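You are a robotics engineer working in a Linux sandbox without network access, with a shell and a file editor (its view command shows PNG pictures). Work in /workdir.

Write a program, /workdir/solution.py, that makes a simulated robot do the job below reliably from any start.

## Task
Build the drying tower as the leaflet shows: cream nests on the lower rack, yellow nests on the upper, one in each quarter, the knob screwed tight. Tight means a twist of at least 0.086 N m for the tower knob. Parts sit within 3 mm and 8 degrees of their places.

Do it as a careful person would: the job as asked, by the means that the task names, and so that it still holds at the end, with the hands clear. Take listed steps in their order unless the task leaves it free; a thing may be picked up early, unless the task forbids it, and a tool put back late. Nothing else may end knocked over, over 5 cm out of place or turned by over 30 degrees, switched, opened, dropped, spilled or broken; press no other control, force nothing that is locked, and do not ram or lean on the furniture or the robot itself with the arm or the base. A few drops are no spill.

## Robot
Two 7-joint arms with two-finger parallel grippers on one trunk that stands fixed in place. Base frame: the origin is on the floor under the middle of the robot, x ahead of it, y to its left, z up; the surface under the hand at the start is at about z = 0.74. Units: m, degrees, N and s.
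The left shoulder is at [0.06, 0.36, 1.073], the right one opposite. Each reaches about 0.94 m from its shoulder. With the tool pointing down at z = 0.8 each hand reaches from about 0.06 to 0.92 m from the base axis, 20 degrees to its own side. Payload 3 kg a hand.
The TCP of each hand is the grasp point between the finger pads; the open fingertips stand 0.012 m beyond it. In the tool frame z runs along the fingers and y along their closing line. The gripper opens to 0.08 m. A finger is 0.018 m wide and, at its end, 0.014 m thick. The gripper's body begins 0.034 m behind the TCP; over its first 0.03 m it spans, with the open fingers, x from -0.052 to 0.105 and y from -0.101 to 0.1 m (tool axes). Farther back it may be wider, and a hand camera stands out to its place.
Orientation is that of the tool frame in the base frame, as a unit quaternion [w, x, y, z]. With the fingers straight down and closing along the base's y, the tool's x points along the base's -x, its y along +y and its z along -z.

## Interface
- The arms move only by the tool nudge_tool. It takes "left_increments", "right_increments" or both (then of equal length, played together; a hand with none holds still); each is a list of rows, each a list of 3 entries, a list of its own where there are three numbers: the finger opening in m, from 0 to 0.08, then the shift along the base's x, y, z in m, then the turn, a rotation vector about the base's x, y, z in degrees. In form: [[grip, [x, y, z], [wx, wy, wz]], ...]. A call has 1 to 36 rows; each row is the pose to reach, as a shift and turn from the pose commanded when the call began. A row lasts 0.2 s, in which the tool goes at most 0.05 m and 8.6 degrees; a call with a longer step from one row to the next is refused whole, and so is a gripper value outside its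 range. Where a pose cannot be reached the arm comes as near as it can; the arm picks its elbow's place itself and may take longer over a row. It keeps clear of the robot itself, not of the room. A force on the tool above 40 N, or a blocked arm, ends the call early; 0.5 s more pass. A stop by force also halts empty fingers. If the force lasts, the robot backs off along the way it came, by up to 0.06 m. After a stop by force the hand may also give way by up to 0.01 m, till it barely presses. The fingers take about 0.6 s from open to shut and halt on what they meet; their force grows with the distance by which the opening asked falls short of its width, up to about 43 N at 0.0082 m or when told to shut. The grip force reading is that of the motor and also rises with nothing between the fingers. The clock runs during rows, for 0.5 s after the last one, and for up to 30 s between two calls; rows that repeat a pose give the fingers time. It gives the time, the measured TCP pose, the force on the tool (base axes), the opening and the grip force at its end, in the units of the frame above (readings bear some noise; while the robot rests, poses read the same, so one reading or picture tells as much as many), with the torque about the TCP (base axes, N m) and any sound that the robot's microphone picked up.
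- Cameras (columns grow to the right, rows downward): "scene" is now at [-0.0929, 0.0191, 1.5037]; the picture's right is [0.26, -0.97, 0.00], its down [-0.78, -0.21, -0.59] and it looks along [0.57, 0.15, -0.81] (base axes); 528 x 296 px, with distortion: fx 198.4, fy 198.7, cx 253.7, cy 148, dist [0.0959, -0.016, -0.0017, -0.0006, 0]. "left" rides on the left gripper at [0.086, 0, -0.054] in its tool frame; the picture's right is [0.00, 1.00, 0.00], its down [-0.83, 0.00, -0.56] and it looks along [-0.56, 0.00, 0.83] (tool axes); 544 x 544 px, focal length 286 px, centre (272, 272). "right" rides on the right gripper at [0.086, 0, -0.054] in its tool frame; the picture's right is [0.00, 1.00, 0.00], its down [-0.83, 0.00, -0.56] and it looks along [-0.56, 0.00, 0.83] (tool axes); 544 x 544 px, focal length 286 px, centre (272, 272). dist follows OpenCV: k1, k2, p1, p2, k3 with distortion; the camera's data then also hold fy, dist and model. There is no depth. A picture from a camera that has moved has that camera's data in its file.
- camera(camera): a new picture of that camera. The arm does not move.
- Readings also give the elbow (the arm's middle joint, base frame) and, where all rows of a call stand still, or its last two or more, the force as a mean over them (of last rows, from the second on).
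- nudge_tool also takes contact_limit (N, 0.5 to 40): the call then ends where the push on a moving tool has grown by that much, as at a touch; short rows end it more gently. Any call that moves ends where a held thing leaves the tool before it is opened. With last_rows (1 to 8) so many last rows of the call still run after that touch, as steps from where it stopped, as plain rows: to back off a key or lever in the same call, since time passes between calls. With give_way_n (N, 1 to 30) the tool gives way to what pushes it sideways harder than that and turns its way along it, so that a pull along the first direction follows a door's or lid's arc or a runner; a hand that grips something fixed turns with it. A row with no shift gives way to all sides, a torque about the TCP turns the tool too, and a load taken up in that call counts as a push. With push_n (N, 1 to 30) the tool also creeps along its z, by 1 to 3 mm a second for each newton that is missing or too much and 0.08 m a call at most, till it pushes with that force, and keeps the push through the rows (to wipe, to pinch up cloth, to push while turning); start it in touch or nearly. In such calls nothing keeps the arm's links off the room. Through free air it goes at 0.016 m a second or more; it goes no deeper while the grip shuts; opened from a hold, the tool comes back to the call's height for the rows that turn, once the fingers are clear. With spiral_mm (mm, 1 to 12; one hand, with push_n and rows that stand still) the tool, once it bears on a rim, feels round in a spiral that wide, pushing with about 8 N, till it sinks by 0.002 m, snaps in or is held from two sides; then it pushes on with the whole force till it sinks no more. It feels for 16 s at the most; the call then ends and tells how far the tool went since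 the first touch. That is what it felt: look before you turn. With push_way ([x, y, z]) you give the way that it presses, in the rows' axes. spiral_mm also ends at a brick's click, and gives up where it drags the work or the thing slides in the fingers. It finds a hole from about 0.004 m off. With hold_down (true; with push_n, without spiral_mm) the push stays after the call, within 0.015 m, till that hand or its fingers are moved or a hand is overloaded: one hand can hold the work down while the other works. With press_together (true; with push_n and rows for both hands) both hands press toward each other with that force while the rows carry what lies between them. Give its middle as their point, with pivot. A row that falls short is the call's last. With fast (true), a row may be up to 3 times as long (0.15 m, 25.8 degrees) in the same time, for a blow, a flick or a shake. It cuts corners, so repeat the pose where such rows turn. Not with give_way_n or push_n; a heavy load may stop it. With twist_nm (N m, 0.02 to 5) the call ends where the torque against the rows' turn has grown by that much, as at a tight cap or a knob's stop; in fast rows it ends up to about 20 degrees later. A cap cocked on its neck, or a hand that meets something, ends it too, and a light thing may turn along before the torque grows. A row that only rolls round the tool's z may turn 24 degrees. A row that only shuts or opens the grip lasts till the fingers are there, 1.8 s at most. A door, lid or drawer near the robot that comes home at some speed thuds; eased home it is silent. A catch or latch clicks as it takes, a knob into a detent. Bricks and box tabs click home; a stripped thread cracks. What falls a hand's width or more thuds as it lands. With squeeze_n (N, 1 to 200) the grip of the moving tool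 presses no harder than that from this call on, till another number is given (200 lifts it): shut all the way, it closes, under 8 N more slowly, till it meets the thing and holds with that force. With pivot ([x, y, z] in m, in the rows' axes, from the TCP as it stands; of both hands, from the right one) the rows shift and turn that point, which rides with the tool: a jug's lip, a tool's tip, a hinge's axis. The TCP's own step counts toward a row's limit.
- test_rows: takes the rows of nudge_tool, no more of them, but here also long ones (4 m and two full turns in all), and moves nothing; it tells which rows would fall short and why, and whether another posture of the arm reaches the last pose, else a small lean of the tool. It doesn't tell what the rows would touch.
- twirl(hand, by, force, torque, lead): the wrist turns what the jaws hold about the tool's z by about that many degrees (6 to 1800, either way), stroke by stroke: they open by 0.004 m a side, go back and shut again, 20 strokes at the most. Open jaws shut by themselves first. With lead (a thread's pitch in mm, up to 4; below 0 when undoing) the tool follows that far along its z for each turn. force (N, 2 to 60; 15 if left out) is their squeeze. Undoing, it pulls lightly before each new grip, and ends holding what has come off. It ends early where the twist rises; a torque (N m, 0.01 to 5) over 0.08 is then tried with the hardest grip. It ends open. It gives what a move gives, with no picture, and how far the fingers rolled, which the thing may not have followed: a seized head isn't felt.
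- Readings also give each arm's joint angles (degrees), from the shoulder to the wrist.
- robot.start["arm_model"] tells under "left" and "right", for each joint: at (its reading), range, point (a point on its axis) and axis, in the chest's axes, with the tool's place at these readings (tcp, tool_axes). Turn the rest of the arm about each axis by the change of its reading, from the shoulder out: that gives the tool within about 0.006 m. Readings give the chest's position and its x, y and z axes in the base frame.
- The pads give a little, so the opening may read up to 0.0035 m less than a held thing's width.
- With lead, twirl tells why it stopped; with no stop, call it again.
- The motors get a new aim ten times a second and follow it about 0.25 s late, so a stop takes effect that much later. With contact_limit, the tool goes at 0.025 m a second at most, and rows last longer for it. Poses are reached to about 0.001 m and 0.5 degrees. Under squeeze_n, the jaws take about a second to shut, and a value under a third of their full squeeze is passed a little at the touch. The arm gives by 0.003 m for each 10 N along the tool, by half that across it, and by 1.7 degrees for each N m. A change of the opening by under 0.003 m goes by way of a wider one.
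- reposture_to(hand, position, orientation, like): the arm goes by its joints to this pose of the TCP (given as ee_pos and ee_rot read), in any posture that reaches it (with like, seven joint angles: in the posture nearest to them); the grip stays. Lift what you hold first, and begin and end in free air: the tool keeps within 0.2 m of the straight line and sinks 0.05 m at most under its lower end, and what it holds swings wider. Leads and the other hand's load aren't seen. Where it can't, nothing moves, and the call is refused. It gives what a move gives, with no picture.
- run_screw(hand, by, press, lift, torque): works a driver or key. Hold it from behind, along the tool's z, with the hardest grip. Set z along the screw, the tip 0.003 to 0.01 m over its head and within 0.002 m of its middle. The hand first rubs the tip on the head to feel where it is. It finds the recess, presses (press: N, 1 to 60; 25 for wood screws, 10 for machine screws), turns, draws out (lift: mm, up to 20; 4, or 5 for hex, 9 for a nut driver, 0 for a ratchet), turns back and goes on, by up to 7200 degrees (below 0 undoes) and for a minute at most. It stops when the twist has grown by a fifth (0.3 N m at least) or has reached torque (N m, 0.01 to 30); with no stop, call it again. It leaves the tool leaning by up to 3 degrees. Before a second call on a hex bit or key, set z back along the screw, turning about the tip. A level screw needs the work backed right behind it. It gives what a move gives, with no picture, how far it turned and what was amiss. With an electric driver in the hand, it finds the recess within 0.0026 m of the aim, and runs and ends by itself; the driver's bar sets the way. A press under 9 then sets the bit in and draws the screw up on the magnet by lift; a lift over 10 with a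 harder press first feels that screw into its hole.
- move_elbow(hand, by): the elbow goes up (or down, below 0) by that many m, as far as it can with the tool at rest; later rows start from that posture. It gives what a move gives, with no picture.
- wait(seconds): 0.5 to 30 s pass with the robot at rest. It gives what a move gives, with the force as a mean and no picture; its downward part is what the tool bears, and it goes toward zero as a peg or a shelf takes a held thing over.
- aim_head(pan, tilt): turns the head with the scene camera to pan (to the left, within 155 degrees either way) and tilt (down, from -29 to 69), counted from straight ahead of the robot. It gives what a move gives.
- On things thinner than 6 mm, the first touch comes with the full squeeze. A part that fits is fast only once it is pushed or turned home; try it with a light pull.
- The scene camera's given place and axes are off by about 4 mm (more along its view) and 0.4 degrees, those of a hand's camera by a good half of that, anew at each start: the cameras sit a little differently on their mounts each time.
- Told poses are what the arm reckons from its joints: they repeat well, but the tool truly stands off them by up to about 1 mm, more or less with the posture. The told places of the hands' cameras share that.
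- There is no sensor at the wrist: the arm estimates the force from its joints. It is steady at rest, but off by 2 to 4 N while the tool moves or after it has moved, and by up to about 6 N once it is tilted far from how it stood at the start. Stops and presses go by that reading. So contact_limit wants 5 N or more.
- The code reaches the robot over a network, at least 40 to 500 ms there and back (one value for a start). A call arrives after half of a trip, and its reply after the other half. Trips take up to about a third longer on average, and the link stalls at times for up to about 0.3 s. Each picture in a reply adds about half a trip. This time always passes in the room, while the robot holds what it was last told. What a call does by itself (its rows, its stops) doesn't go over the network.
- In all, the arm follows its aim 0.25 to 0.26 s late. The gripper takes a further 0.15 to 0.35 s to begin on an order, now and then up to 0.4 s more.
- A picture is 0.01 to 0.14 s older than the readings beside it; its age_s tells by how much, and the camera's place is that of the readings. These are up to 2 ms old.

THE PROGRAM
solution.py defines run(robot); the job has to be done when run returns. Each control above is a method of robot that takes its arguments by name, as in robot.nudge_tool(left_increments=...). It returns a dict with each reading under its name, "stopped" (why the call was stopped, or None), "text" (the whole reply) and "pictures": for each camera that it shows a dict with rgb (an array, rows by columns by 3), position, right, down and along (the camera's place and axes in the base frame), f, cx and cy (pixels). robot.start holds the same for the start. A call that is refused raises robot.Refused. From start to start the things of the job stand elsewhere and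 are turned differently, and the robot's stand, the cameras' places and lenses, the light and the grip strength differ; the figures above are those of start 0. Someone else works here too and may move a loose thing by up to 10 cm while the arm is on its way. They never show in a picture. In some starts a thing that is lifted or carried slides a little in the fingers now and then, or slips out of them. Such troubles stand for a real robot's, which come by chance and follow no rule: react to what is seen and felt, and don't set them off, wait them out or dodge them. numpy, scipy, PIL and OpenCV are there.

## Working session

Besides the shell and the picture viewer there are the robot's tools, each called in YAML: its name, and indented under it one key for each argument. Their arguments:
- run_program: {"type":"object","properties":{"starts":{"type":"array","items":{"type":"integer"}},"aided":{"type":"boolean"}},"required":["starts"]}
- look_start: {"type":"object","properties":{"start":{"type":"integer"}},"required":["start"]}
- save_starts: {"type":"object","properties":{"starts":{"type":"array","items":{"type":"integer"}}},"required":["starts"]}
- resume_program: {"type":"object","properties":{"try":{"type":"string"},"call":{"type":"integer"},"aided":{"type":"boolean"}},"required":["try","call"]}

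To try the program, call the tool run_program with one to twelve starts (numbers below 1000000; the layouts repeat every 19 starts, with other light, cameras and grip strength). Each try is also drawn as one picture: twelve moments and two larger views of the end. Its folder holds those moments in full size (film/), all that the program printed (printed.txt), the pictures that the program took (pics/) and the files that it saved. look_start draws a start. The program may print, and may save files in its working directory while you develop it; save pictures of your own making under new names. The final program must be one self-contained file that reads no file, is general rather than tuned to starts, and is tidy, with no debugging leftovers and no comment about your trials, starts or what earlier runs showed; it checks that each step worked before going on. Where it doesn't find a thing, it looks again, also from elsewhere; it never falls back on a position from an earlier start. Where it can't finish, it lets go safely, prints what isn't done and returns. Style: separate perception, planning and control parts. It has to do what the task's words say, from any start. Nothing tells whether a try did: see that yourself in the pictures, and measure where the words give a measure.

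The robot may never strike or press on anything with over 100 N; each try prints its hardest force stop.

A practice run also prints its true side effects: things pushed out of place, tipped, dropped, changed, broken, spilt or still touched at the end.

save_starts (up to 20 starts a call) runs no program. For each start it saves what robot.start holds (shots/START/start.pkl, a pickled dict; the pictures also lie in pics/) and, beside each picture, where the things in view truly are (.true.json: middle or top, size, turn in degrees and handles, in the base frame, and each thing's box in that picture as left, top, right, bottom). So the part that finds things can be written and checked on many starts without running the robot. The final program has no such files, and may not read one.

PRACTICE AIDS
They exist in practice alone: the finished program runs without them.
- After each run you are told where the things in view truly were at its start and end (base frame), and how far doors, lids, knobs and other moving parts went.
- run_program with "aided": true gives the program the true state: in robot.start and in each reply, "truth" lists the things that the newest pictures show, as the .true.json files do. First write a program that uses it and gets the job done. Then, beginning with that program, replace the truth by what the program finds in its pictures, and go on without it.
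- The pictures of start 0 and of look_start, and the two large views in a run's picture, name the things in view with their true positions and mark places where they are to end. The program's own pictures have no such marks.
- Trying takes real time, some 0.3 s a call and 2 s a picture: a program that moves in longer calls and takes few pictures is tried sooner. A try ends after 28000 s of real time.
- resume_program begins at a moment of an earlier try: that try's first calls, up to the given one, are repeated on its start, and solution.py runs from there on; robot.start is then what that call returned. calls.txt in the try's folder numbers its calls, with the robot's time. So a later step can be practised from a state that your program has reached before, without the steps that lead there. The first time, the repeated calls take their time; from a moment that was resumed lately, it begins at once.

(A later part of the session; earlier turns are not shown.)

```bash
cd /workdir && wc -l src/*.py && cat src/0_head.py && cat src/2_planning.py
```

```text
  136 src/0_head.py
  504 src/1_perception.py
  579 src/2_planning.py
  158 src/3_control.py
  487 src/4_job.py
 1864 total
"""Builds the drying tower: foot, rack, four cream nests, spacer, rack, four yellow nests, knob.

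The file has five parts: the kit, perception, planning, control and the job itself.
Lengths are in metres and angles in degrees, in the robot's base frame unless noted.
"""
from dataclasses import dataclass, field, replace
from itertools import combinations, product

import cv2
import numpy as np
from scipy.optimize import least_squares
from scipy.spatial.transform import Rotation

# ======================================================================================
# The kit
# ======================================================================================

TABLE = 0.74
UP = np.array([0.0, 0.0, 1.0])


@dataclass(frozen=True, eq=False)
class Kind:
    """A sort of part: how it looks and how it is gripped."""
    name: str
    count: int
    body: tuple       # stacked cylinders as (radius, bottom, top) over the part's underside
    grip_z: float     # height of the TCP over the underside
    width: float      # between the shut fingers
    opening: float    # of the fingers on their way down
    squeeze: float    # N

    @property
    def radius(self):
        return max(r for r, _, _ in self.body)

    @property
    def height(self):
        return max(top for _, _, top in self.body)


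FOOT = Kind('foot', 1, ((0.070, 0.0025, 0.016), (0.062, 0.0, 0.024)), 0.086, 0.010, 0.050, 35)
RACK = Kind('rack', 2, ((0.090, 0.0, 0.020),), 0.020, 0.027, 0.050, 25)
CREAM = Kind('cream nest', 4, ((0.0255, 0.004, 0.0135), (0.023, 0.0, 0.016)), 0.0155, 0.050, 0.068, 3)
YELLOW = replace(CREAM, name='yellow nest')
SPACER = Kind('spacer', 1, ((0.0128, 0.0, 0.034),), 0.033, 0.025, 0.046, 15)
KNOB = Kind('knob', 1, ((0.0103, 0.0, 0.017), (0.017, 0.017, 0.0295), (0.0126, 0.017, 0.034)),
            0.026, 0.0335, 0.054, 15)
ROD = Kind('rod', 0, ((0.005, 0.024, 0.111),), 0, 0, 0, 0)      # fixed in the foot
KINDS = (FOOT, RACK, CREAM, YELLOW, SPACER, KNOB)
NESTS = (CREAM, YELLOW)
LEAFLET_ORDER = (FOOT, RACK, *[CREAM] * 4, SPACER, RACK, *[YELLOW] * 4, KNOB)

ROD_TIP = TABLE + ROD.height
THREAD_PITCH_MM = 1.25
TIGHT_TWIST = 0.16            # N m: well over what counts as tight, and under what turns the whole tower
RACK_INSIDE, RACK_FLOOR, HUB_RADIUS = 0.0844, 0.0045, 0.0145
SPOKE_HALF_WIDTH, SPOKE_TOP = 0.0025, 0.0105
NEST_CIRCLE = 0.0525          # the leaflet has the nests this far out, midway between two spokes


@dataclass(eq=False)
class Part:
    """A part with the place of its underside's middle and its orientation."""
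    kind: Kind
    pos: np.ndarray
    rot: Rotation = field(default_factory=Rotation.identity)

    @property
    def xy(self):
        return self.pos[:2]

    @property
    def yaw(self):
        return yaw_of(self.rot.apply([1, 0, 0]))

    @property
    def axis(self):
        return self.rot.apply(UP)

    @property
    def middle(self):
        return self.pos + self.axis * self.kind.height / 2

    @property
    def tilt(self):
        return np.degrees(np.arccos(np.clip(self.axis[2], -1, 1)))

    @property
    def askew(self):
        return self.tilt > 2

    @property
    def span(self):
        """The heights of its lowest and highest points."""
        sin, cos = np.hypot(*self.axis[:2]), self.axis[2]
        rims = [self.pos[2] + z * cos + side * radius * sin
                for radius, *ends in self.kind.body for z in ends for side in (-1, 1)]
        return min(rims), max(rims)


def flipped(part):
    """The same body with its ends swapped."""
    return Part(part.kind, part.pos + part.axis * part.kind.height, part.rot * tip(0, 180))


def turn(yaw):
    return Rotation.from_euler('z', yaw, degrees=True)


def tip(yaw, tilt):
    """Tips the upright by tilt toward the heading yaw."""
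    return Rotation.from_euler('ZY', [yaw, tilt], degrees=True)


def heading(yaw):
    return np.array([np.cos(np.radians(yaw)), np.sin(np.radians(yaw))])


def yaw_of(vector):
    return np.degrees(np.arctan2(vector[1], vector[0]))


def wrap(angle, period=360):
    return (angle + period / 2) % period - period / 2


def apart(a, b):
    """Level distance between points, or arrays of them."""
    return np.linalg.norm(np.asarray(a)[..., :2] - np.asarray(b)[..., :2], axis=-1)


def at_height(xy, z):
    return np.array([xy[0], xy[1], z])


# ======================================================================================
# Planning
#
# A pose of a hand is [x, y, z, yaw, lean] of its TCP; most functions take arrays of them.
# At yaw 0 the camera is on the robot's side. The hand leans about its closing line, toward
# its camera where lean is over 0.
# ======================================================================================

SIDE = {'left': 1, 'right': -1}
FINGERS_DOWN = Rotation.from_quat([0, 1, 0, 0])
WIDE_OPEN = 0.08
HIGH = TABLE + 0.32           # a hand at this height passes over all that stands on the table
HOVER = 0.05                  # a hand looks from this far over the place where it will grip or let go
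LEAST_GAP, SAFE_GAP, GOOD_GAP = 0.003, 0.011, 0.015
LOWEST_OVER_ROD = ROD_TIP - 0.029      # any lower, and the rod's tip would meet the hand
NEST_GRIP_IN_RACK = 0.020     # keeps the fingertips over the spokes and the camera's stalk over the rod
NEST_OPENING_IN_RACK = 0.060
FALLEN_GRIP = 0.0245          # along a fallen part's axis: high enough for the hand to lean over as it stands it up
LEAN_RANGE = (-56, 22)        # beyond these the hand or its camera meets the table


@dataclass
class World:
    """What is known."""
    tower: list = field(default_factory=list)
    loose: list = field(default_factory=list)
    room: Room = None
    open_room: Room = None                            # the room as it was when last no part was lost
    setbacks: list = field(default_factory=list)      # hands and poses at which something went wrong

    @property
    def rod(self):
        return Part(ROD, self.tower[0].pos)

    @property
    def parts(self):
        return self.loose + self.tower + ([self.rod] if self.tower else [])

    @property
    def deck(self):
        """The top rack, or the foot before there is one."""
        return [part for part in self.tower if part.kind in (FOOT, RACK)][-1]

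    @property
    def deck_nests(self):
        return [part for part in self.tower if part.kind in NESTS and part.pos[2] > self.deck.pos[2]]

    @property
    def deck_colour(self):
        return (None, CREAM, YELLOW)[sum(part.kind is RACK for part in self.tower)]

    @property
    def stack_top(self):
        return max(part.pos[2] + part.kind.height for part in self.tower if part.kind not in NESTS)

    @property
    def missing(self):
        """The kinds of part that the tower still lacks, in the leaflet's order."""
        kinds = list(LEAFLET_ORDER)
        for part in self.tower:
            kinds.remove(part.kind)
        return kinds

    @property
    def next_kind(self):
        return next(iter(self.missing), None)

    @property
    def lost(self):
        """The kinds of part that are neither on the tower nor known to lie anywhere."""
        return [kind for kind in KINDS if self.missing.count(kind) > sum(part.kind is kind for part in self.loose)]

    def admit(self, parts):
        for part in parts:
            if part.kind in self.lost and not any(overlap(part, other) for other in self.loose + self.tower):
                self.loose.append(part)

    def add_to_tower(self, part):
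        """Counts a part as done; one on the rod is taken to sit exactly in its place."""
        self.loose = [other for other in self.loose if other is not part]
        self.tower.append(part if part.kind in NESTS else replace(seat(self, part.kind), rot=part.rot))

    def on_rod(self, part):
        return apart(part.middle, self.rod.pos) < 0.015 and part.kind is not FOOT

    def on_deck(self, part):
        return apart(part.middle, self.rod.pos) < RACK_INSIDE and part.span[0] > self.deck.pos[2] + 0.001

    def move_tower(self, deck):
        """Takes over a new measurement of the deck for the whole tower and what lies on it."""
        old = replace(self.deck)
        swing = turn(wrap(deck.yaw - old.yaw, 90))
        for part in self.tower + [part for part in self.loose if self.on_deck(part)]:
            part.pos = at_height(deck.xy, old.pos[2]) + swing.apply(part.pos - old.pos)
        self.deck.rot = swing * old.rot

    def shift_tower(self, xy):
        self.move_tower(replace(self.deck, pos=at_height(xy, self.deck.pos[2])))


# ---- What an arm can reach ----

def shoulder(hand):
    return np.array([0.06, 0.36 * SIDE[hand], 1.073])


def make_poses(pos, yaws, lean=0.0):
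    poses = np.zeros((len(yaws), 5))
    poses[:, :3], poses[:, 3], poses[:, 4] = pos, yaws, lean
    return poses


def raised(poses, by):
    return poses + np.array([0, 0, by, 0, 0])


def orientation(poses):
    return Rotation.from_euler('ZY', poses[..., 3:] * [1, -1], degrees=True) * FINGERS_DOWN


def bearing(hand, poses):
    return yaw_of((poses[..., :2] - shoulder(hand)[:2]).T)


def wrist_turn(hand, poses):
    """How far the last joint is from the middle of its range."""
    return poses[..., 3] - bearing(hand, poses) + 45 * SIDE[hand]


def unwound(hand, poses):
    """The same poses, with the yaw that the wrist can take."""
    poses, twist = np.array(poses, float), wrist_turn(hand, poses)
    poses[..., 3] += wrap(twist) - twist
    return poses


def stretch(hand, poses):
    """The distance from the shoulder to the wrist."""
    along = orientation(poses).apply(UP)
    arm = poses[..., :3] - 0.207 * along - shoulder(hand)
    return np.hypot((arm * along).sum(-1), np.linalg.norm(np.cross(arm, along), axis=-1) - 0.088)


def reaches(hand, poses):
    length, most_turn = stretch(hand, poses), np.where(np.abs(poses[..., 4]) > 40, 100, 154)
    return ((length > 0.24) & (length < 0.705) & (np.abs(wrist_turn(hand, poses)) < most_turn) &
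            (SIDE[hand] * poses[..., 1] > -0.2))


def parking(hand):
    return np.array([0.38, 0.44 * SIDE[hand], HIGH, 0, 0])


def staging(hand, pose):
    """A high, upright pose on the arm's way out to a pose, with the wrist already turned for it."""
    return np.r_[shoulder(hand)[:2] + 0.5 * heading(bearing(hand, pose)), HIGH, pose[3], 0]


def easy_joints(hand, pose):
    """Roughly the joint angles for a pose with the elbow up."""
    out = bearing(hand, pose)
    return np.array([-SIDE[hand] * out, 0, 0, 130, 0, 55, SIDE[hand] * (pose[3] - out)])


# ---- How near a hand comes to things ----

def plate(xs, ys, z):
    xs, ys = (np.linspace(low, high, int((high - low) / 0.012) + 2) for low, high in (xs, ys))
    return [(x, y, z) for x in xs for y in ys]


def circle(radius, z):
    angles = np.linspace(0, 2 * np.pi, int(radius * 420) + 4, endpoint=False)
    return [(radius * np.cos(a), radius * np.sin(a), z) for a in angles]


HAND_BODY = np.array(
    plate((-0.021, 0.021), (-0.101, 0.101), -0.034) + plate((-0.052, -0.028), (-0.016, 0.016), -0.043) +
    plate((0.070, 0.105), (-0.023, 0.023), -0.036) + plate((0.030, 0.062), (-0.016, 0.016), -0.068) +
    [(x, y, -0.07) for x in (-0.032, 0.032) for y in np.linspace(-0.1, 0.1, 11)] +
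    circle(0.05, -0.11) + circle(0.06, -0.19))
WRIST = np.array(circle(0.14, -0.24))      # counts only for a hand that leans far over
FINGER = np.array([(x, y, z) for x in (-0.009, 0.009)
                   for y, z in ((0, 0.012), (0.015, 0.012), (0.016, -0.008), (0.028, -0.021))])


def hand_points(opening, load=None):
    """Points on the underside of the hand and of its load, in the tool's frame."""
    finger = FINGER + [0, opening / 2, 0]
    points = [HAND_BODY, finger, finger * [1, -1, 1]]
    if load is not None:
        rings = [point for radius in np.arange(load.kind.radius, 0, -0.018) for point in circle(radius, 0)]
        points.append(load.rot.apply(rings + circle(load.kind.radius, load.kind.height)) + load.pos)
    return np.concatenate(points)


def overlap(a, b):
    """Whether two sightings must be of the same thing."""
    level = apart(a.middle, b.middle)
    if (a.kind is RACK) != (b.kind is RACK):
        rack = a if a.kind is RACK else b
        return abs(a.span[0] - b.span[0]) < 0.002 and level < 0.07 and not rack.askew
    return abs(a.middle[2] - b.middle[2]) < 0.012 and level < a.kind.radius + b.kind.radius - 0.015


def solids(part):
    """A part as upright tubes round its middle: inner radius, outer radius and the height of the top."""
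    if part.askew:
        return [(-1, np.hypot(part.kind.radius, part.kind.height / 2), part.span[1])]
    if part.kind is RACK:
        tubes = [(RACK_INSIDE, RACK.radius, RACK.height), (-1, HUB_RADIUS, RACK.height), (-1, RACK.radius, RACK_FLOOR)]
    else:
        tubes = [(-1, part.kind.radius, part.kind.height)]
    return [(inner, outer, part.pos[2] + top) for inner, outer, top in tubes]


def clearance(world, poses, points, ignore=()):
    """For each pose, the least gap between these points of the hand and anything else."""
    if np.abs(poses[:, 4]).min() > 40:
        points = np.concatenate([points, WRIST])
    placed = points @ orientation(poses).as_matrix().transpose(0, 2, 1) + poses[:, None, :3]
    gaps = np.where(placed[..., 2] < TABLE + 0.002, -1, world.room.gap(placed)).min(1)
    for part in world.parts:
        near = apart(poses, part.pos) < part.kind.radius + 0.3
        if near.any() and part not in ignore and part.kind not in ignore:
            out, z = apart(placed[near], part.middle), placed[near, :, 2]
            for inner, outer, top in solids(part):
                gap = np.maximum(np.maximum(out - outer, inner - out), z - top).min(1)
                gaps[near] = np.minimum(gaps[near], gap)
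    return gaps


@dataclass
class Option:
    cost: float
    hand: str
    pose: np.ndarray
    gap: float


def best(options):
    return min((option for option in options if option), key=lambda option: option.cost, default=None)


def best_pose(world, hand, poses, points, ignore=(), lift=HOVER, near_yaw=None):
    """The roomiest and least strained of these poses, or None if none will do."""
    poses = unwound(hand, poses)
    poses = poses[reaches(hand, poses) & reaches(hand, raised(poses, lift))]
    if not len(poses):
        return None
    gaps = clearance(world, poses, points, ignore)
    swing = wrist_turn(hand, poses) if near_yaw is None else poses[:, 3] - near_yaw
    costs = (100 * np.maximum(GOOD_GAP - gaps, 0) + 15 * np.maximum(0.035 - gaps, 0) + np.abs(poses[:, 4]) / 40 +
             20 * np.maximum(stretch(hand, poses) - 0.675, 0) + np.abs(swing) / 900)
    for failed in (pose for side, pose in world.setbacks if side == hand):
        costs += (apart(poses, failed) < 0.03) & (np.abs(wrap(poses[:, 3] - failed[3])) < 50)
    return best(Option(cost, hand, pose, gap) for cost, pose, gap in zip(costs, poses, gaps) if gap >= LEAST_GAP)
< truncated lines 401-439 >
...ints = hand_points(opening_for(part))
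    if world.on_rod(part):
        return best_pose(world, hand, make_poses(lowest_grip(part), grip_yaws(part)), points, [part, ROD])
    if part.askew:
        return righting_grasp(world, part, hand)
    ignore, choice = [part, ROD] if part.kind is FOOT else [part], None
    for lean in leans:
        if choice is None or choice.cost > abs(lean) / 40 + 0.3:
            poses = make_poses(grip_point(part, lean), grip_yaws(part), lean)
            choice = best([choice, best_pose(world, hand, poses, points, ignore, near_yaw=near_yaw)])
    return choice


def upright_lean(axis):
    """The lean at which a load stands upright, from its axis in the tool's frame."""
    return np.degrees(np.arctan2(-axis[0], -axis[2]))


def tilt_left(load):
    """How far a load stays from upright when the hand leans as far as it can."""
    needed = upright_lean(load.axis)
    return abs(needed - np.clip(needed, *LEAN_RANGE))


def either_end_up(part):
    return [part, flipped(part)] if part.kind not in (KNOB, RACK) and part.tilt > 45 else [part]


def righting_grasp(world, fallen, hand):
    """A grasp of a fallen part from which the hand can best lean over to stand it up."""
    kind, options = fallen.kind, []
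    yaws = np.r_[yaw_of(fallen.axis) + np.array([0, 180]), grip_yaws(fallen)[::1 if kind is RACK else 3]]
    leans = (22, 12, 0, -12, -24, -35, -48) if kind is RACK else (22, 12, 0, -12, -24, -35)
    for part, yaw, lean, rise in product(either_end_up(fallen), yaws, leans, (0, 0.008, 0.016)):
        point = part.pos + part.axis * (kind.grip_z + 0.002 if kind in NESTS else FALLEN_GRIP)
        lowest = part.span[0] + 0.0155 + 0.008 * abs(np.sin(np.radians(lean)))
        poses = make_poses(at_height(point, max(point[2] + 0.008 * (part.tilt > 135), lowest) + rise), [yaw], lean)
        load = replace(part, rot=orientation(poses[0]).inv() * part.rot)
        if abs(load.axis[1]) < 0.15 and (kind is not RACK or abs(upright_lean(load.axis)) < 16):
            option = best_pose(world, hand, poses, hand_points(opening_for(part)), [fallen])
            over_spoke = kind is RACK and abs(wrap(yaw - part.yaw, 90)) < 25
            extra = tilt_left(load) / 8 + over_spoke + 1000 * rise
            options.append(option and replace(option, cost=option.cost + extra))
    return best(options)


def seat(world, kind, yaw=0):
    """Where the next part belongs. For a nest, yaw tells the quarter."""
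    deck = world.deck
    if kind in NESTS:
        diagonal = yaw + wrap(deck.yaw + 45 - yaw, 90)
        return Part(kind, at_height(deck.xy + NEST_CIRCLE * heading(diagonal), deck.pos[2] + RACK_FLOOR))
    return Part(kind, at_height(deck.xy, world.stack_top), turn(deck.yaw if deck.kind is RACK else 0))


def is_seated(world, part):
    """Whether a part is the next one for the rod, and sits on it as it should."""
    if part.kind is not world.next_kind or part.askew or not world.on_rod(part):
        return False
    in_line = part.kind is not RACK or world.deck.kind is FOOT or abs(wrap(part.yaw - world.deck.yaw, 90)) < 4
    return in_line and abs(part.pos[2] - world.stack_top) < 0.004


def placing(world, kind, hand, near_yaw=None):
    """The best pose for this hand to put the next part on the tower."""
    if kind in NESTS:       # with the camera toward the rod, which is taller than the hand's other side
        yaws = [yaw for yaw in world.deck.yaw + np.arange(45, 360, 90)
                if all(apart(seat(world, kind, yaw).pos, other.pos) > 2 * kind.radius + 0.002
                       for other in world.deck_nests + [part for part in world.loose if in_rack(part)])]
    else:
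        yaws = grip_yaws(seat(world, kind))
    targets = [seat(world, kind, yaw) for yaw in yaws]
    if not targets:
        return None
    poses = make_poses([lowest_grip(target) for target in targets], yaws)
    ignore = [] if kind in NESTS else [ROD, *world.tower]
    return best_pose(world, hand, poses, hand_points(opening_for(targets[0])), ignore, near_yaw=near_yaw)


def next_grasp(world):
    """Which loose part goes on next, and how it is taken; neither, if no hand could put it on."""
    kind, choices = world.next_kind, []
    for part in [part for part in world.loose if part.kind is kind and not part.askew]:
        rest = replace(world, loose=[other for other in world.loose if other is not part])
        places = {hand: placing(rest, kind, hand) for hand in SIDE}
        for hand, place in places.items():
            upright = place and grasp(world, part, hand, leans=(0,), near_yaw=place.pose[3])
            option = upright or grasp(world, part, hand)
            if option and any(places.values()):
                cost = option.cost + (0 if upright else 1.5) - (9 if world.on_deck(part) else 0)
                choices.append((cost + apart(part.pos, world.deck.pos), part, option))
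    return min(choices, key=lambda choice: choice[0])[1:] if choices else (None, None)


def nest_viewpoints(world, nest, hand, near_yaw):
    """Poses over a nest on the tower, turned to either side so that the rod does not hide it; best first."""
    over, options = at_height(nest.pos, max(nest.pos[2] + 0.07, ROD_TIP - 0.012)), []
    for swing in (-40, 40):
        poses = make_poses(over, [yaw_of(nest.xy - world.deck.xy) + swing])
        options.append(best_pose(world, hand, poses, hand_points(NEST_OPENING_IN_RACK), lift=0, near_yaw=near_yaw))
    return sorted(filter(None, options), key=lambda option: option.cost)


def close_viewpoints(world, kind, spot, hand):
    """Two poses over a spot, well turned from each other; or none."""
    points = hand_points(WIDE_OPEN)
    for rise, lean in product(np.array([0.045, 0.09, 0.14]) + kind.radius, (0, -24)):
        first = best_pose(world, hand, make_poses(spot + UP * rise, ALL_YAWS, lean), points, lift=0)
        for swing in (90, 55) if first else ():
            poses = make_poses(spot + UP * rise, first.pose[3] + np.array([-swing, swing]), lean)
            second = best_pose(world, hand, poses, points, lift=0, near_yaw=first.pose[3])
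            if second:
                return [replace(first, cost=first.cost + 20 * rise), second]
    return []


# ---- Where the tower is built, and what has to make way ----

def settled(world, part):
    """A part put exactly on the rod, table or rack that it was measured to be about on."""
    if part.kind is KNOB and apart(part.middle, world.rod.pos) < 0.01:
        return Part(KNOB, at_height(world.rod.pos, part.middle[2] - KNOB.height / 2))
    if part.kind is SPACER and 60 < part.tilt < 120 and part.span[0] < TABLE + 0.003:
        rot = tip(yaw_of(part.axis), 90)
        return Part(SPACER, at_height(part.middle, TABLE + SPACER.radius) - rot.apply(UP) * SPACER.height / 2, rot)
    floors = [TABLE] + [rack.pos[2] + RACK_FLOOR for rack in world.parts
                        if rack.kind is RACK and apart(rack.pos, part.pos) < RACK_INSIDE]
    floor = min(floors, key=lambda z: abs(z - part.pos[2]))
    rests = not part.askew and abs(floor - part.pos[2]) < 0.004
    return replace(part, pos=at_height(part.pos, floor)) if rests else part


def astray(world):
    """Loose parts that neither stand on the table nor are near their place on the tower; highest first."""
    def near_place(part):
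        if part.kind is KNOB:      # it may be screwed on, so it is never pulled off a full stack
            return world.on_rod(part) and RACK not in world.missing
        return part.kind is world.deck_colour and world.on_deck(part) and not part.askew

    parts = [part for part in world.loose if not (stands_on_table(part) or near_place(part))]
    return sorted(parts, key=lambda part: -part.span[1])


def off_track(points, start, end):
    run = end[:2] - start[:2]
    along = np.clip((points[..., :2] - start[:2]) @ run / (run @ run + 1e-9), 0, 1)
    return apart(points, start[:2] + along[..., None] * run)


def crowds(part, foot, site):
    """Whether a part lies in the foot's way to a site, or under the racks there."""
    return (off_track(part.pos, foot.pos, site) < FOOT.radius + part.kind.radius + 0.008 or
            apart(part.pos, site) < RACK.radius + part.kind.radius + 0.007)


def choose_site(world):
    """A place for the tower with room for the hands and in reach of both; if it can be, where the foot is."""
    foot, room = world.tower[0], world.room

    def suits(xy, spare):
        point = np.concatenate([xy, np.full_like(xy[..., :1], TABLE + 0.06)], -1)
        reach = np.maximum(*(apart(xy, shoulder(hand)) for hand in SIDE))
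        return ((reach < 0.735 - spare) & (np.abs(xy[..., 1]) < 0.14) & (room.gap(point) > 0.135 + spare) &
                (room.bare[room.cell(point)] > FOOT.radius + spare))

    if suits(foot.xy, 0):
        return foot.xy
    cells = room.grid[::2, ::2, :2].reshape(-1, 2)
    sites = cells[suits(cells, 0.012)]

    def effort(site):
        return 8 * apart(site, foot.pos) + sum(
            crowds(part, foot, site) * (3 if part.kind is RACK else 1) for part in world.loose)

    return min(sites, key=effort, default=foot.xy)


def with_next_rack(world, site):
    """The world as it will be with the tower at this site and one more rack on it."""
    tower = [replace(part, pos=part.pos + at_height(site - world.deck.xy, 0)) for part in world.tower]
    return replace(world, tower=tower + [Part(RACK, at_height(site, world.stack_top))])


def in_the_way(world, site):
    """Loose parts that hinder the next rack, or that could not be taken once it is on."""
    future = with_next_rack(world, site)

    def hemmed_in(part):
        options = (grasp(future, part, hand, leans=(lean,)) for lean, hand in product((0, 12, -12, -24), SIDE))
        return apart(part.pos, site) < 0.22 and not any(option and option.gap > SAFE_GAP for option in options)

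    last_rack = sum(part.kind is RACK for part in world.loose) == 1
    return [part for part in world.loose if stands_on_table(part) and not (last_rack and part.kind is RACK)
            and (crowds(part, world.tower[0], site) or hemmed_in(part))]


def setting_lean(load):
    """The lean at which a load stands most nearly upright, and still comes down before the hand does."""
    points = hand_points(load.kind.opening)
    for lean in np.linspace(np.clip(upright_lean(load.axis), *LEAN_RANGE), 0, 12):
        rot = orientation(np.array([0, 0, 0, 0, lean]))
        if rot.apply(points)[:, 2].min() > Part(load.kind, rot.apply(load.pos), rot * load.rot).span[0] + 0.0022:
            break
    return lean


def poses_holding(load, pos, yaws):
    """Poses that stand a load, given in the tool's frame, at pos: upright, or as nearly as the hand can lean."""
    poses = make_poses(pos, yaws, setting_lean(load))
    poses[:, :3] -= orientation(poses).apply(load.pos)
    return raised(poses, -Part(load.kind, np.zeros(3), orientation(poses[0]) * load.rot).span[0])


def resting_place(world, hand, load, near, site, takers, taken=()):
    """A pose to set a load down on the table, where one of the takers will get it with an upright hand."""
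    kind, room = load.kind, world.room
    cells = room.grid[::3, ::3].reshape(-1, 3)
    leaning = abs(upright_lean(load.axis)) > 40
    fits = ((room.bare[room.cell(cells)] > kind.radius + (0.04 if leaning else 0.015)) &
            (off_track(cells, world.tower[0].pos, site) > FOOT.radius + kind.radius + 0.02) &
            (apart(cells, site) > max(0.165, RACK.radius + kind.radius + 0.02)) &
            (np.min([apart(cells, shoulder(taker)) for taker in takers], axis=0) < 0.74) &
            (apart(cells, shoulder(hand)) > 0.40) & (apart(cells, shoulder(hand)) < 0.76))
    for spot, radius in [(other.middle, other.kind.radius) for other in world.loose] + [(spot, 0.03) for spot in taken]:
        fits &= apart(cells, spot) > radius + kind.radius + 0.025
    future = with_next_rack(world, site) if world.next_kind is RACK else world
    options, spare = [], []
    for spot in sorted(cells[fits], key=lambda cell: apart(cell, near))[::2]:
        down = best_pose(world, hand, poses_holding(load, spot, ALL_YAWS), hand_points(kind.opening))
        up = down and best(grasp(future, Part(kind, spot), taker, leans=(0,)) for taker in takers)
        spare.append(down)
        if up and up.gap > SAFE_GAP:
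            options.append(replace(down, cost=down.cost + up.cost + 2 * apart(spot, near)))
            if len(options) == 12:
                break
    return best(options) or best(spare)


def calibration_pose(room, hand):
    """A low place over much bare table, where the hand can turn all round."""
    world = World(room=room)
    cells = room.grid[::6, ::6].reshape(-1, 3)
    bare = cv2.blur((room.bare > 0).astype(np.float32), (61, 61))[room.cell(cells)]
    cells = cells[np.argsort(0.3 * np.abs(apart(cells, shoulder(hand)) - 0.52) - bare)]
    for height, cell in product((0.17, 0.25), cells[:150]):
        poses = make_poses(cell + UP * height, np.arange(0, 360, 30))
        if 0.35 < stretch(hand, poses[0]) < 0.6 and SIDE[hand] * cell[1] > -0.1:
            if clearance(world, poses, hand_points(WIDE_OPEN)).min() > 0.03:
                return poses[0]
    return np.array([0.5, 0.15 * SIDE[hand], HIGH, 0, 0])


# ---- Ways from pose to pose ----

def in_steps(waypoints, length, angle):
    """Poses along straight legs from the first waypoint on, as a list for each leg."""
    legs = []
    for start, end in zip(waypoints, waypoints[1:]):
        change = end - start
        count = int(np.ceil(max(np.linalg.norm(change[:3]) / length, np.linalg.norm(change[3:]) / angle, 0.01)))
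        legs.append(start + np.outer(np.arange(1, count + 1) / count, change))
    return legs


def route(world, hand, start, end, points):
    """Waypoints for the lowest clear way: up, across (drawn back if need be) and down."""
    wanted = min(GOOD_GAP, clearance(world, np.array([start, end]), points).min() - 0.002)
    floor, fallback = max(start[2], end[2]), (-np.inf, [end])
    heights = [floor] + [z for z in TABLE + np.array([0.11, 0.14, 0.17, 0.20, 0.32]) if z > floor + 0.005]
    ways = sorted(product(heights, (0, 0.07, 0.14), (0, 0.07, 0.14)), key=lambda way: 2 * way[0] + way[1] + way[2])
    for z, back_start, back_end in ways:
        first, last = raised(start, z - start[2]), raised(end, z - end[2])
        corners = [start, first, first - [back_start, 0, 0, 0, 0], last - [back_end, 0, 0, 0, 0], last, end]
        corners = [b for a, b in zip(corners, corners[1:]) if np.abs(b - a).max() > 1e-4] or [end]
        poses = np.concatenate(in_steps([start] + corners, 0.015, 7))
        length = stretch(hand, poses)
        if length.max() < max(0.708, length[0] + 0.002) and length.min() > 0.23:
            gap = clearance(world, poses, points).min()
            if gap >= wanted:
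                return corners
            fallback = max(fallback, (gap, corners), key=lambda option: option[0])
    return fallback[1]
```

```bash
cd /workdir && cat src/3_control.py
```

```text
# ======================================================================================
# Control
# ======================================================================================

class Trouble(Exception):
    """A step did not go as planned: the robot has to let go, look round and plan anew."""


class Arm:
    """One arm with its gripper and camera."""

    def __init__(self, robot, hand):
        self.robot, self.hand = robot, hand
        self.reply = robot.start
        self.lens = Lens()
        self.opening = WIDE_OPEN      # as commanded
        self.load = None              # the part that it holds, in the tool's frame
        self.last_stop = None         # why a call last ended early

    def reading(self, name):
        return np.array(self.reply[f'{self.hand}_{name}'], float)

    @property
    def width(self):
        return float(self.reading('grip_width'))

    @property
    def rotation(self):
        return Rotation.from_quat(np.roll(self.reading('ee_rot'), -1))

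    @property
    def pose(self):
        pos, axes = self.reading('ee_pos'), self.rotation.as_matrix()
        about = bearing(self.hand, pos) + SIDE[self.hand] * self.reading('joint angles')[6]
        yaw = about + wrap(yaw_of(axes[:, 1]) - 90 - about)
        return np.r_[pos, yaw, np.degrees(np.arctan2(axes[:2, 2] @ heading(yaw), -axes[2, 2]))]

    @property
    def points(self):
        return hand_points(self.width, self.load)

    def to_tool(self, part):
        back = self.rotation.inv()
        return Part(part.kind, back.apply(part.pos - self.pose[:3]), back * part.rot)

    def from_tool(self, part):
        return Part(part.kind, self.rotation.apply(part.pos) + self.pose[:3], self.rotation * part.rot)

    def call(self, control, **arguments):
        try:
            self.reply = control(**arguments)
        except self.robot.Refused as refusal:
            raise Trouble(f'the {self.hand} arm refused: {str(refusal).strip()}') from None
        self.last_stop = self.reply['stopped'] or self.last_stop

    def send(self, shifts, turns, **options):
        """Plays rows. Returns whether they ran to their end."""
        rows = [[self.opening, shift.tolist(), spin.tolist()] for shift, spin in zip(shifts, turns)]
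        self.call(self.robot.nudge_tool, **{f'{self.hand}_increments': rows}, **options)
        return not self.reply['stopped']

    def pause(self, rows, **options):
        self.send(np.zeros((rows, 3)), np.zeros((rows, 3)), **options)

    def play(self, poses, **options):
        for first in range(0, len(poses), 20):
            batch = poses[first:first + 20]
            turns = (orientation(batch) * self.rotation.inv()).as_rotvec(degrees=True)
            ended = self.send(batch[:, :3] - self.pose[:3], turns, **options)
            if self.load is not None:
                self.check_hold(wait=not ended)
            if not ended:
                return False
            if np.linalg.norm(self.pose[:3] - batch[-1, :3]) > 0.008 or np.abs(self.pose - batch[-1])[3:].max() > 4:
                if abs(self.reading('joint angles')[2]) > 160:      # the upper arm has wound itself up to its stop
                    self.reposture(staging(self.hand, self.pose))
                raise Trouble(f'the {self.hand} hand fell short of its goal')
        return True

    def move(self, waypoints, step=0.04):
        """Goes through free air, coming to rest at each waypoint."""
        legs = in_steps([self.pose] + list(waypoints), step, 7.5)
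        if not self.play(np.concatenate([np.vstack([leg, leg[-1], leg[-1]]) for leg in legs])):
            raise Trouble(f'the {self.hand} hand was stopped: {self.last_stop}')

    def twisted_for(self, pose):
        """Whether the elbow is, or on the way to this pose would get, too far from straight up."""
        joints = self.reading('joint angles')
        drift = np.abs(joints - easy_joints(self.hand, self.pose))[[0, 2]].max()
        return drift + abs(wrist_turn(self.hand, pose) - wrist_turn(self.hand, self.pose)) / 4 > 42

    def reposture(self, pose):
        """Goes to a pose in free air by the joints, and has the elbow up there."""
        self.call(self.robot.reposture_to, hand=self.hand, position=pose[:3].tolist(),
                  orientation=np.roll(orientation(pose).as_quat(), 1).tolist(),
                  like=easy_joints(self.hand, pose).tolist())

    def feel_to(self, pose, force=6, step=0.005):
        """Goes slowly to a pose. Returns False if it touched something on the way."""
        return self.play(in_steps([self.pose, pose], step, 2)[0], contact_limit=force)

    def feel_round(self):
        """Rubs the load on what it has met till its hole slips over it."""
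        self.pause(3, push_n=5, spiral_mm=4)
        self.check_hold(wait=True)

    def line_up(self, pose):
        """Goes to a pose nearby, as exactly as the arm can."""
        for _ in range(3):
            self.move([pose], step=0.015)
            if apart(self.pose, pose) < 0.0005:
                break

    def rise(self, by):
        self.move([raised(self.pose, by)], step=0.015)

    def shut(self, kind):
        """Grips, and checks by the fingers' distance that the part is between them."""
        self.opening = 0.0
        self.pause(1, squeeze_n=kind.squeeze)
        self.pause(2)
        if abs(self.width - kind.width) > 0.004:
            width = self.width
            self.open(kind.opening)
            raise Trouble(f'the fingers shut to {width * 1000:.0f} mm, not on the {kind.name}')

    def open(self, opening):
        self.opening, self.load = opening, None
        self.pause(1)
        self.pause(1)

    def put_straight_down(self):
        """Lowers the load onto whatever is under it, and lets it go."""
        self.feel_to(raised(self.pose, TABLE - self.from_tool(self.load).span[0]), force=5)
        self.open(self.load.kind.opening)

    def check_hold(self, wait):
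        if wait:
            self.pause(3)
        if self.width < self.load.kind.width - 0.006:
            name, self.load = self.load.kind.name, None
            raise Trouble(f'the {name} slipped out of the fingers')

    def screw(self, turns, twist):
        """Screws in strokes for so many turns at most, and ends open. Returns whether the twist was reached."""
        self.load = None
        for _ in range(turns // 3):
            self.call(self.robot.twirl, hand=self.hand, by=1080, force=15, torque=twist, lead=THREAD_PITCH_MM)
            self.opening = min(max(self.width, KNOB.opening), WIDE_OPEN)
            if self.reply['stopped']:
                return 'rose to the torque' in self.reply['stopped']
        return False

    def look(self):
        picture = self.robot.camera(camera=self.hand)['pictures'][self.hand]
        return View(picture, self.lens, self.pose[:3], self.width)
```

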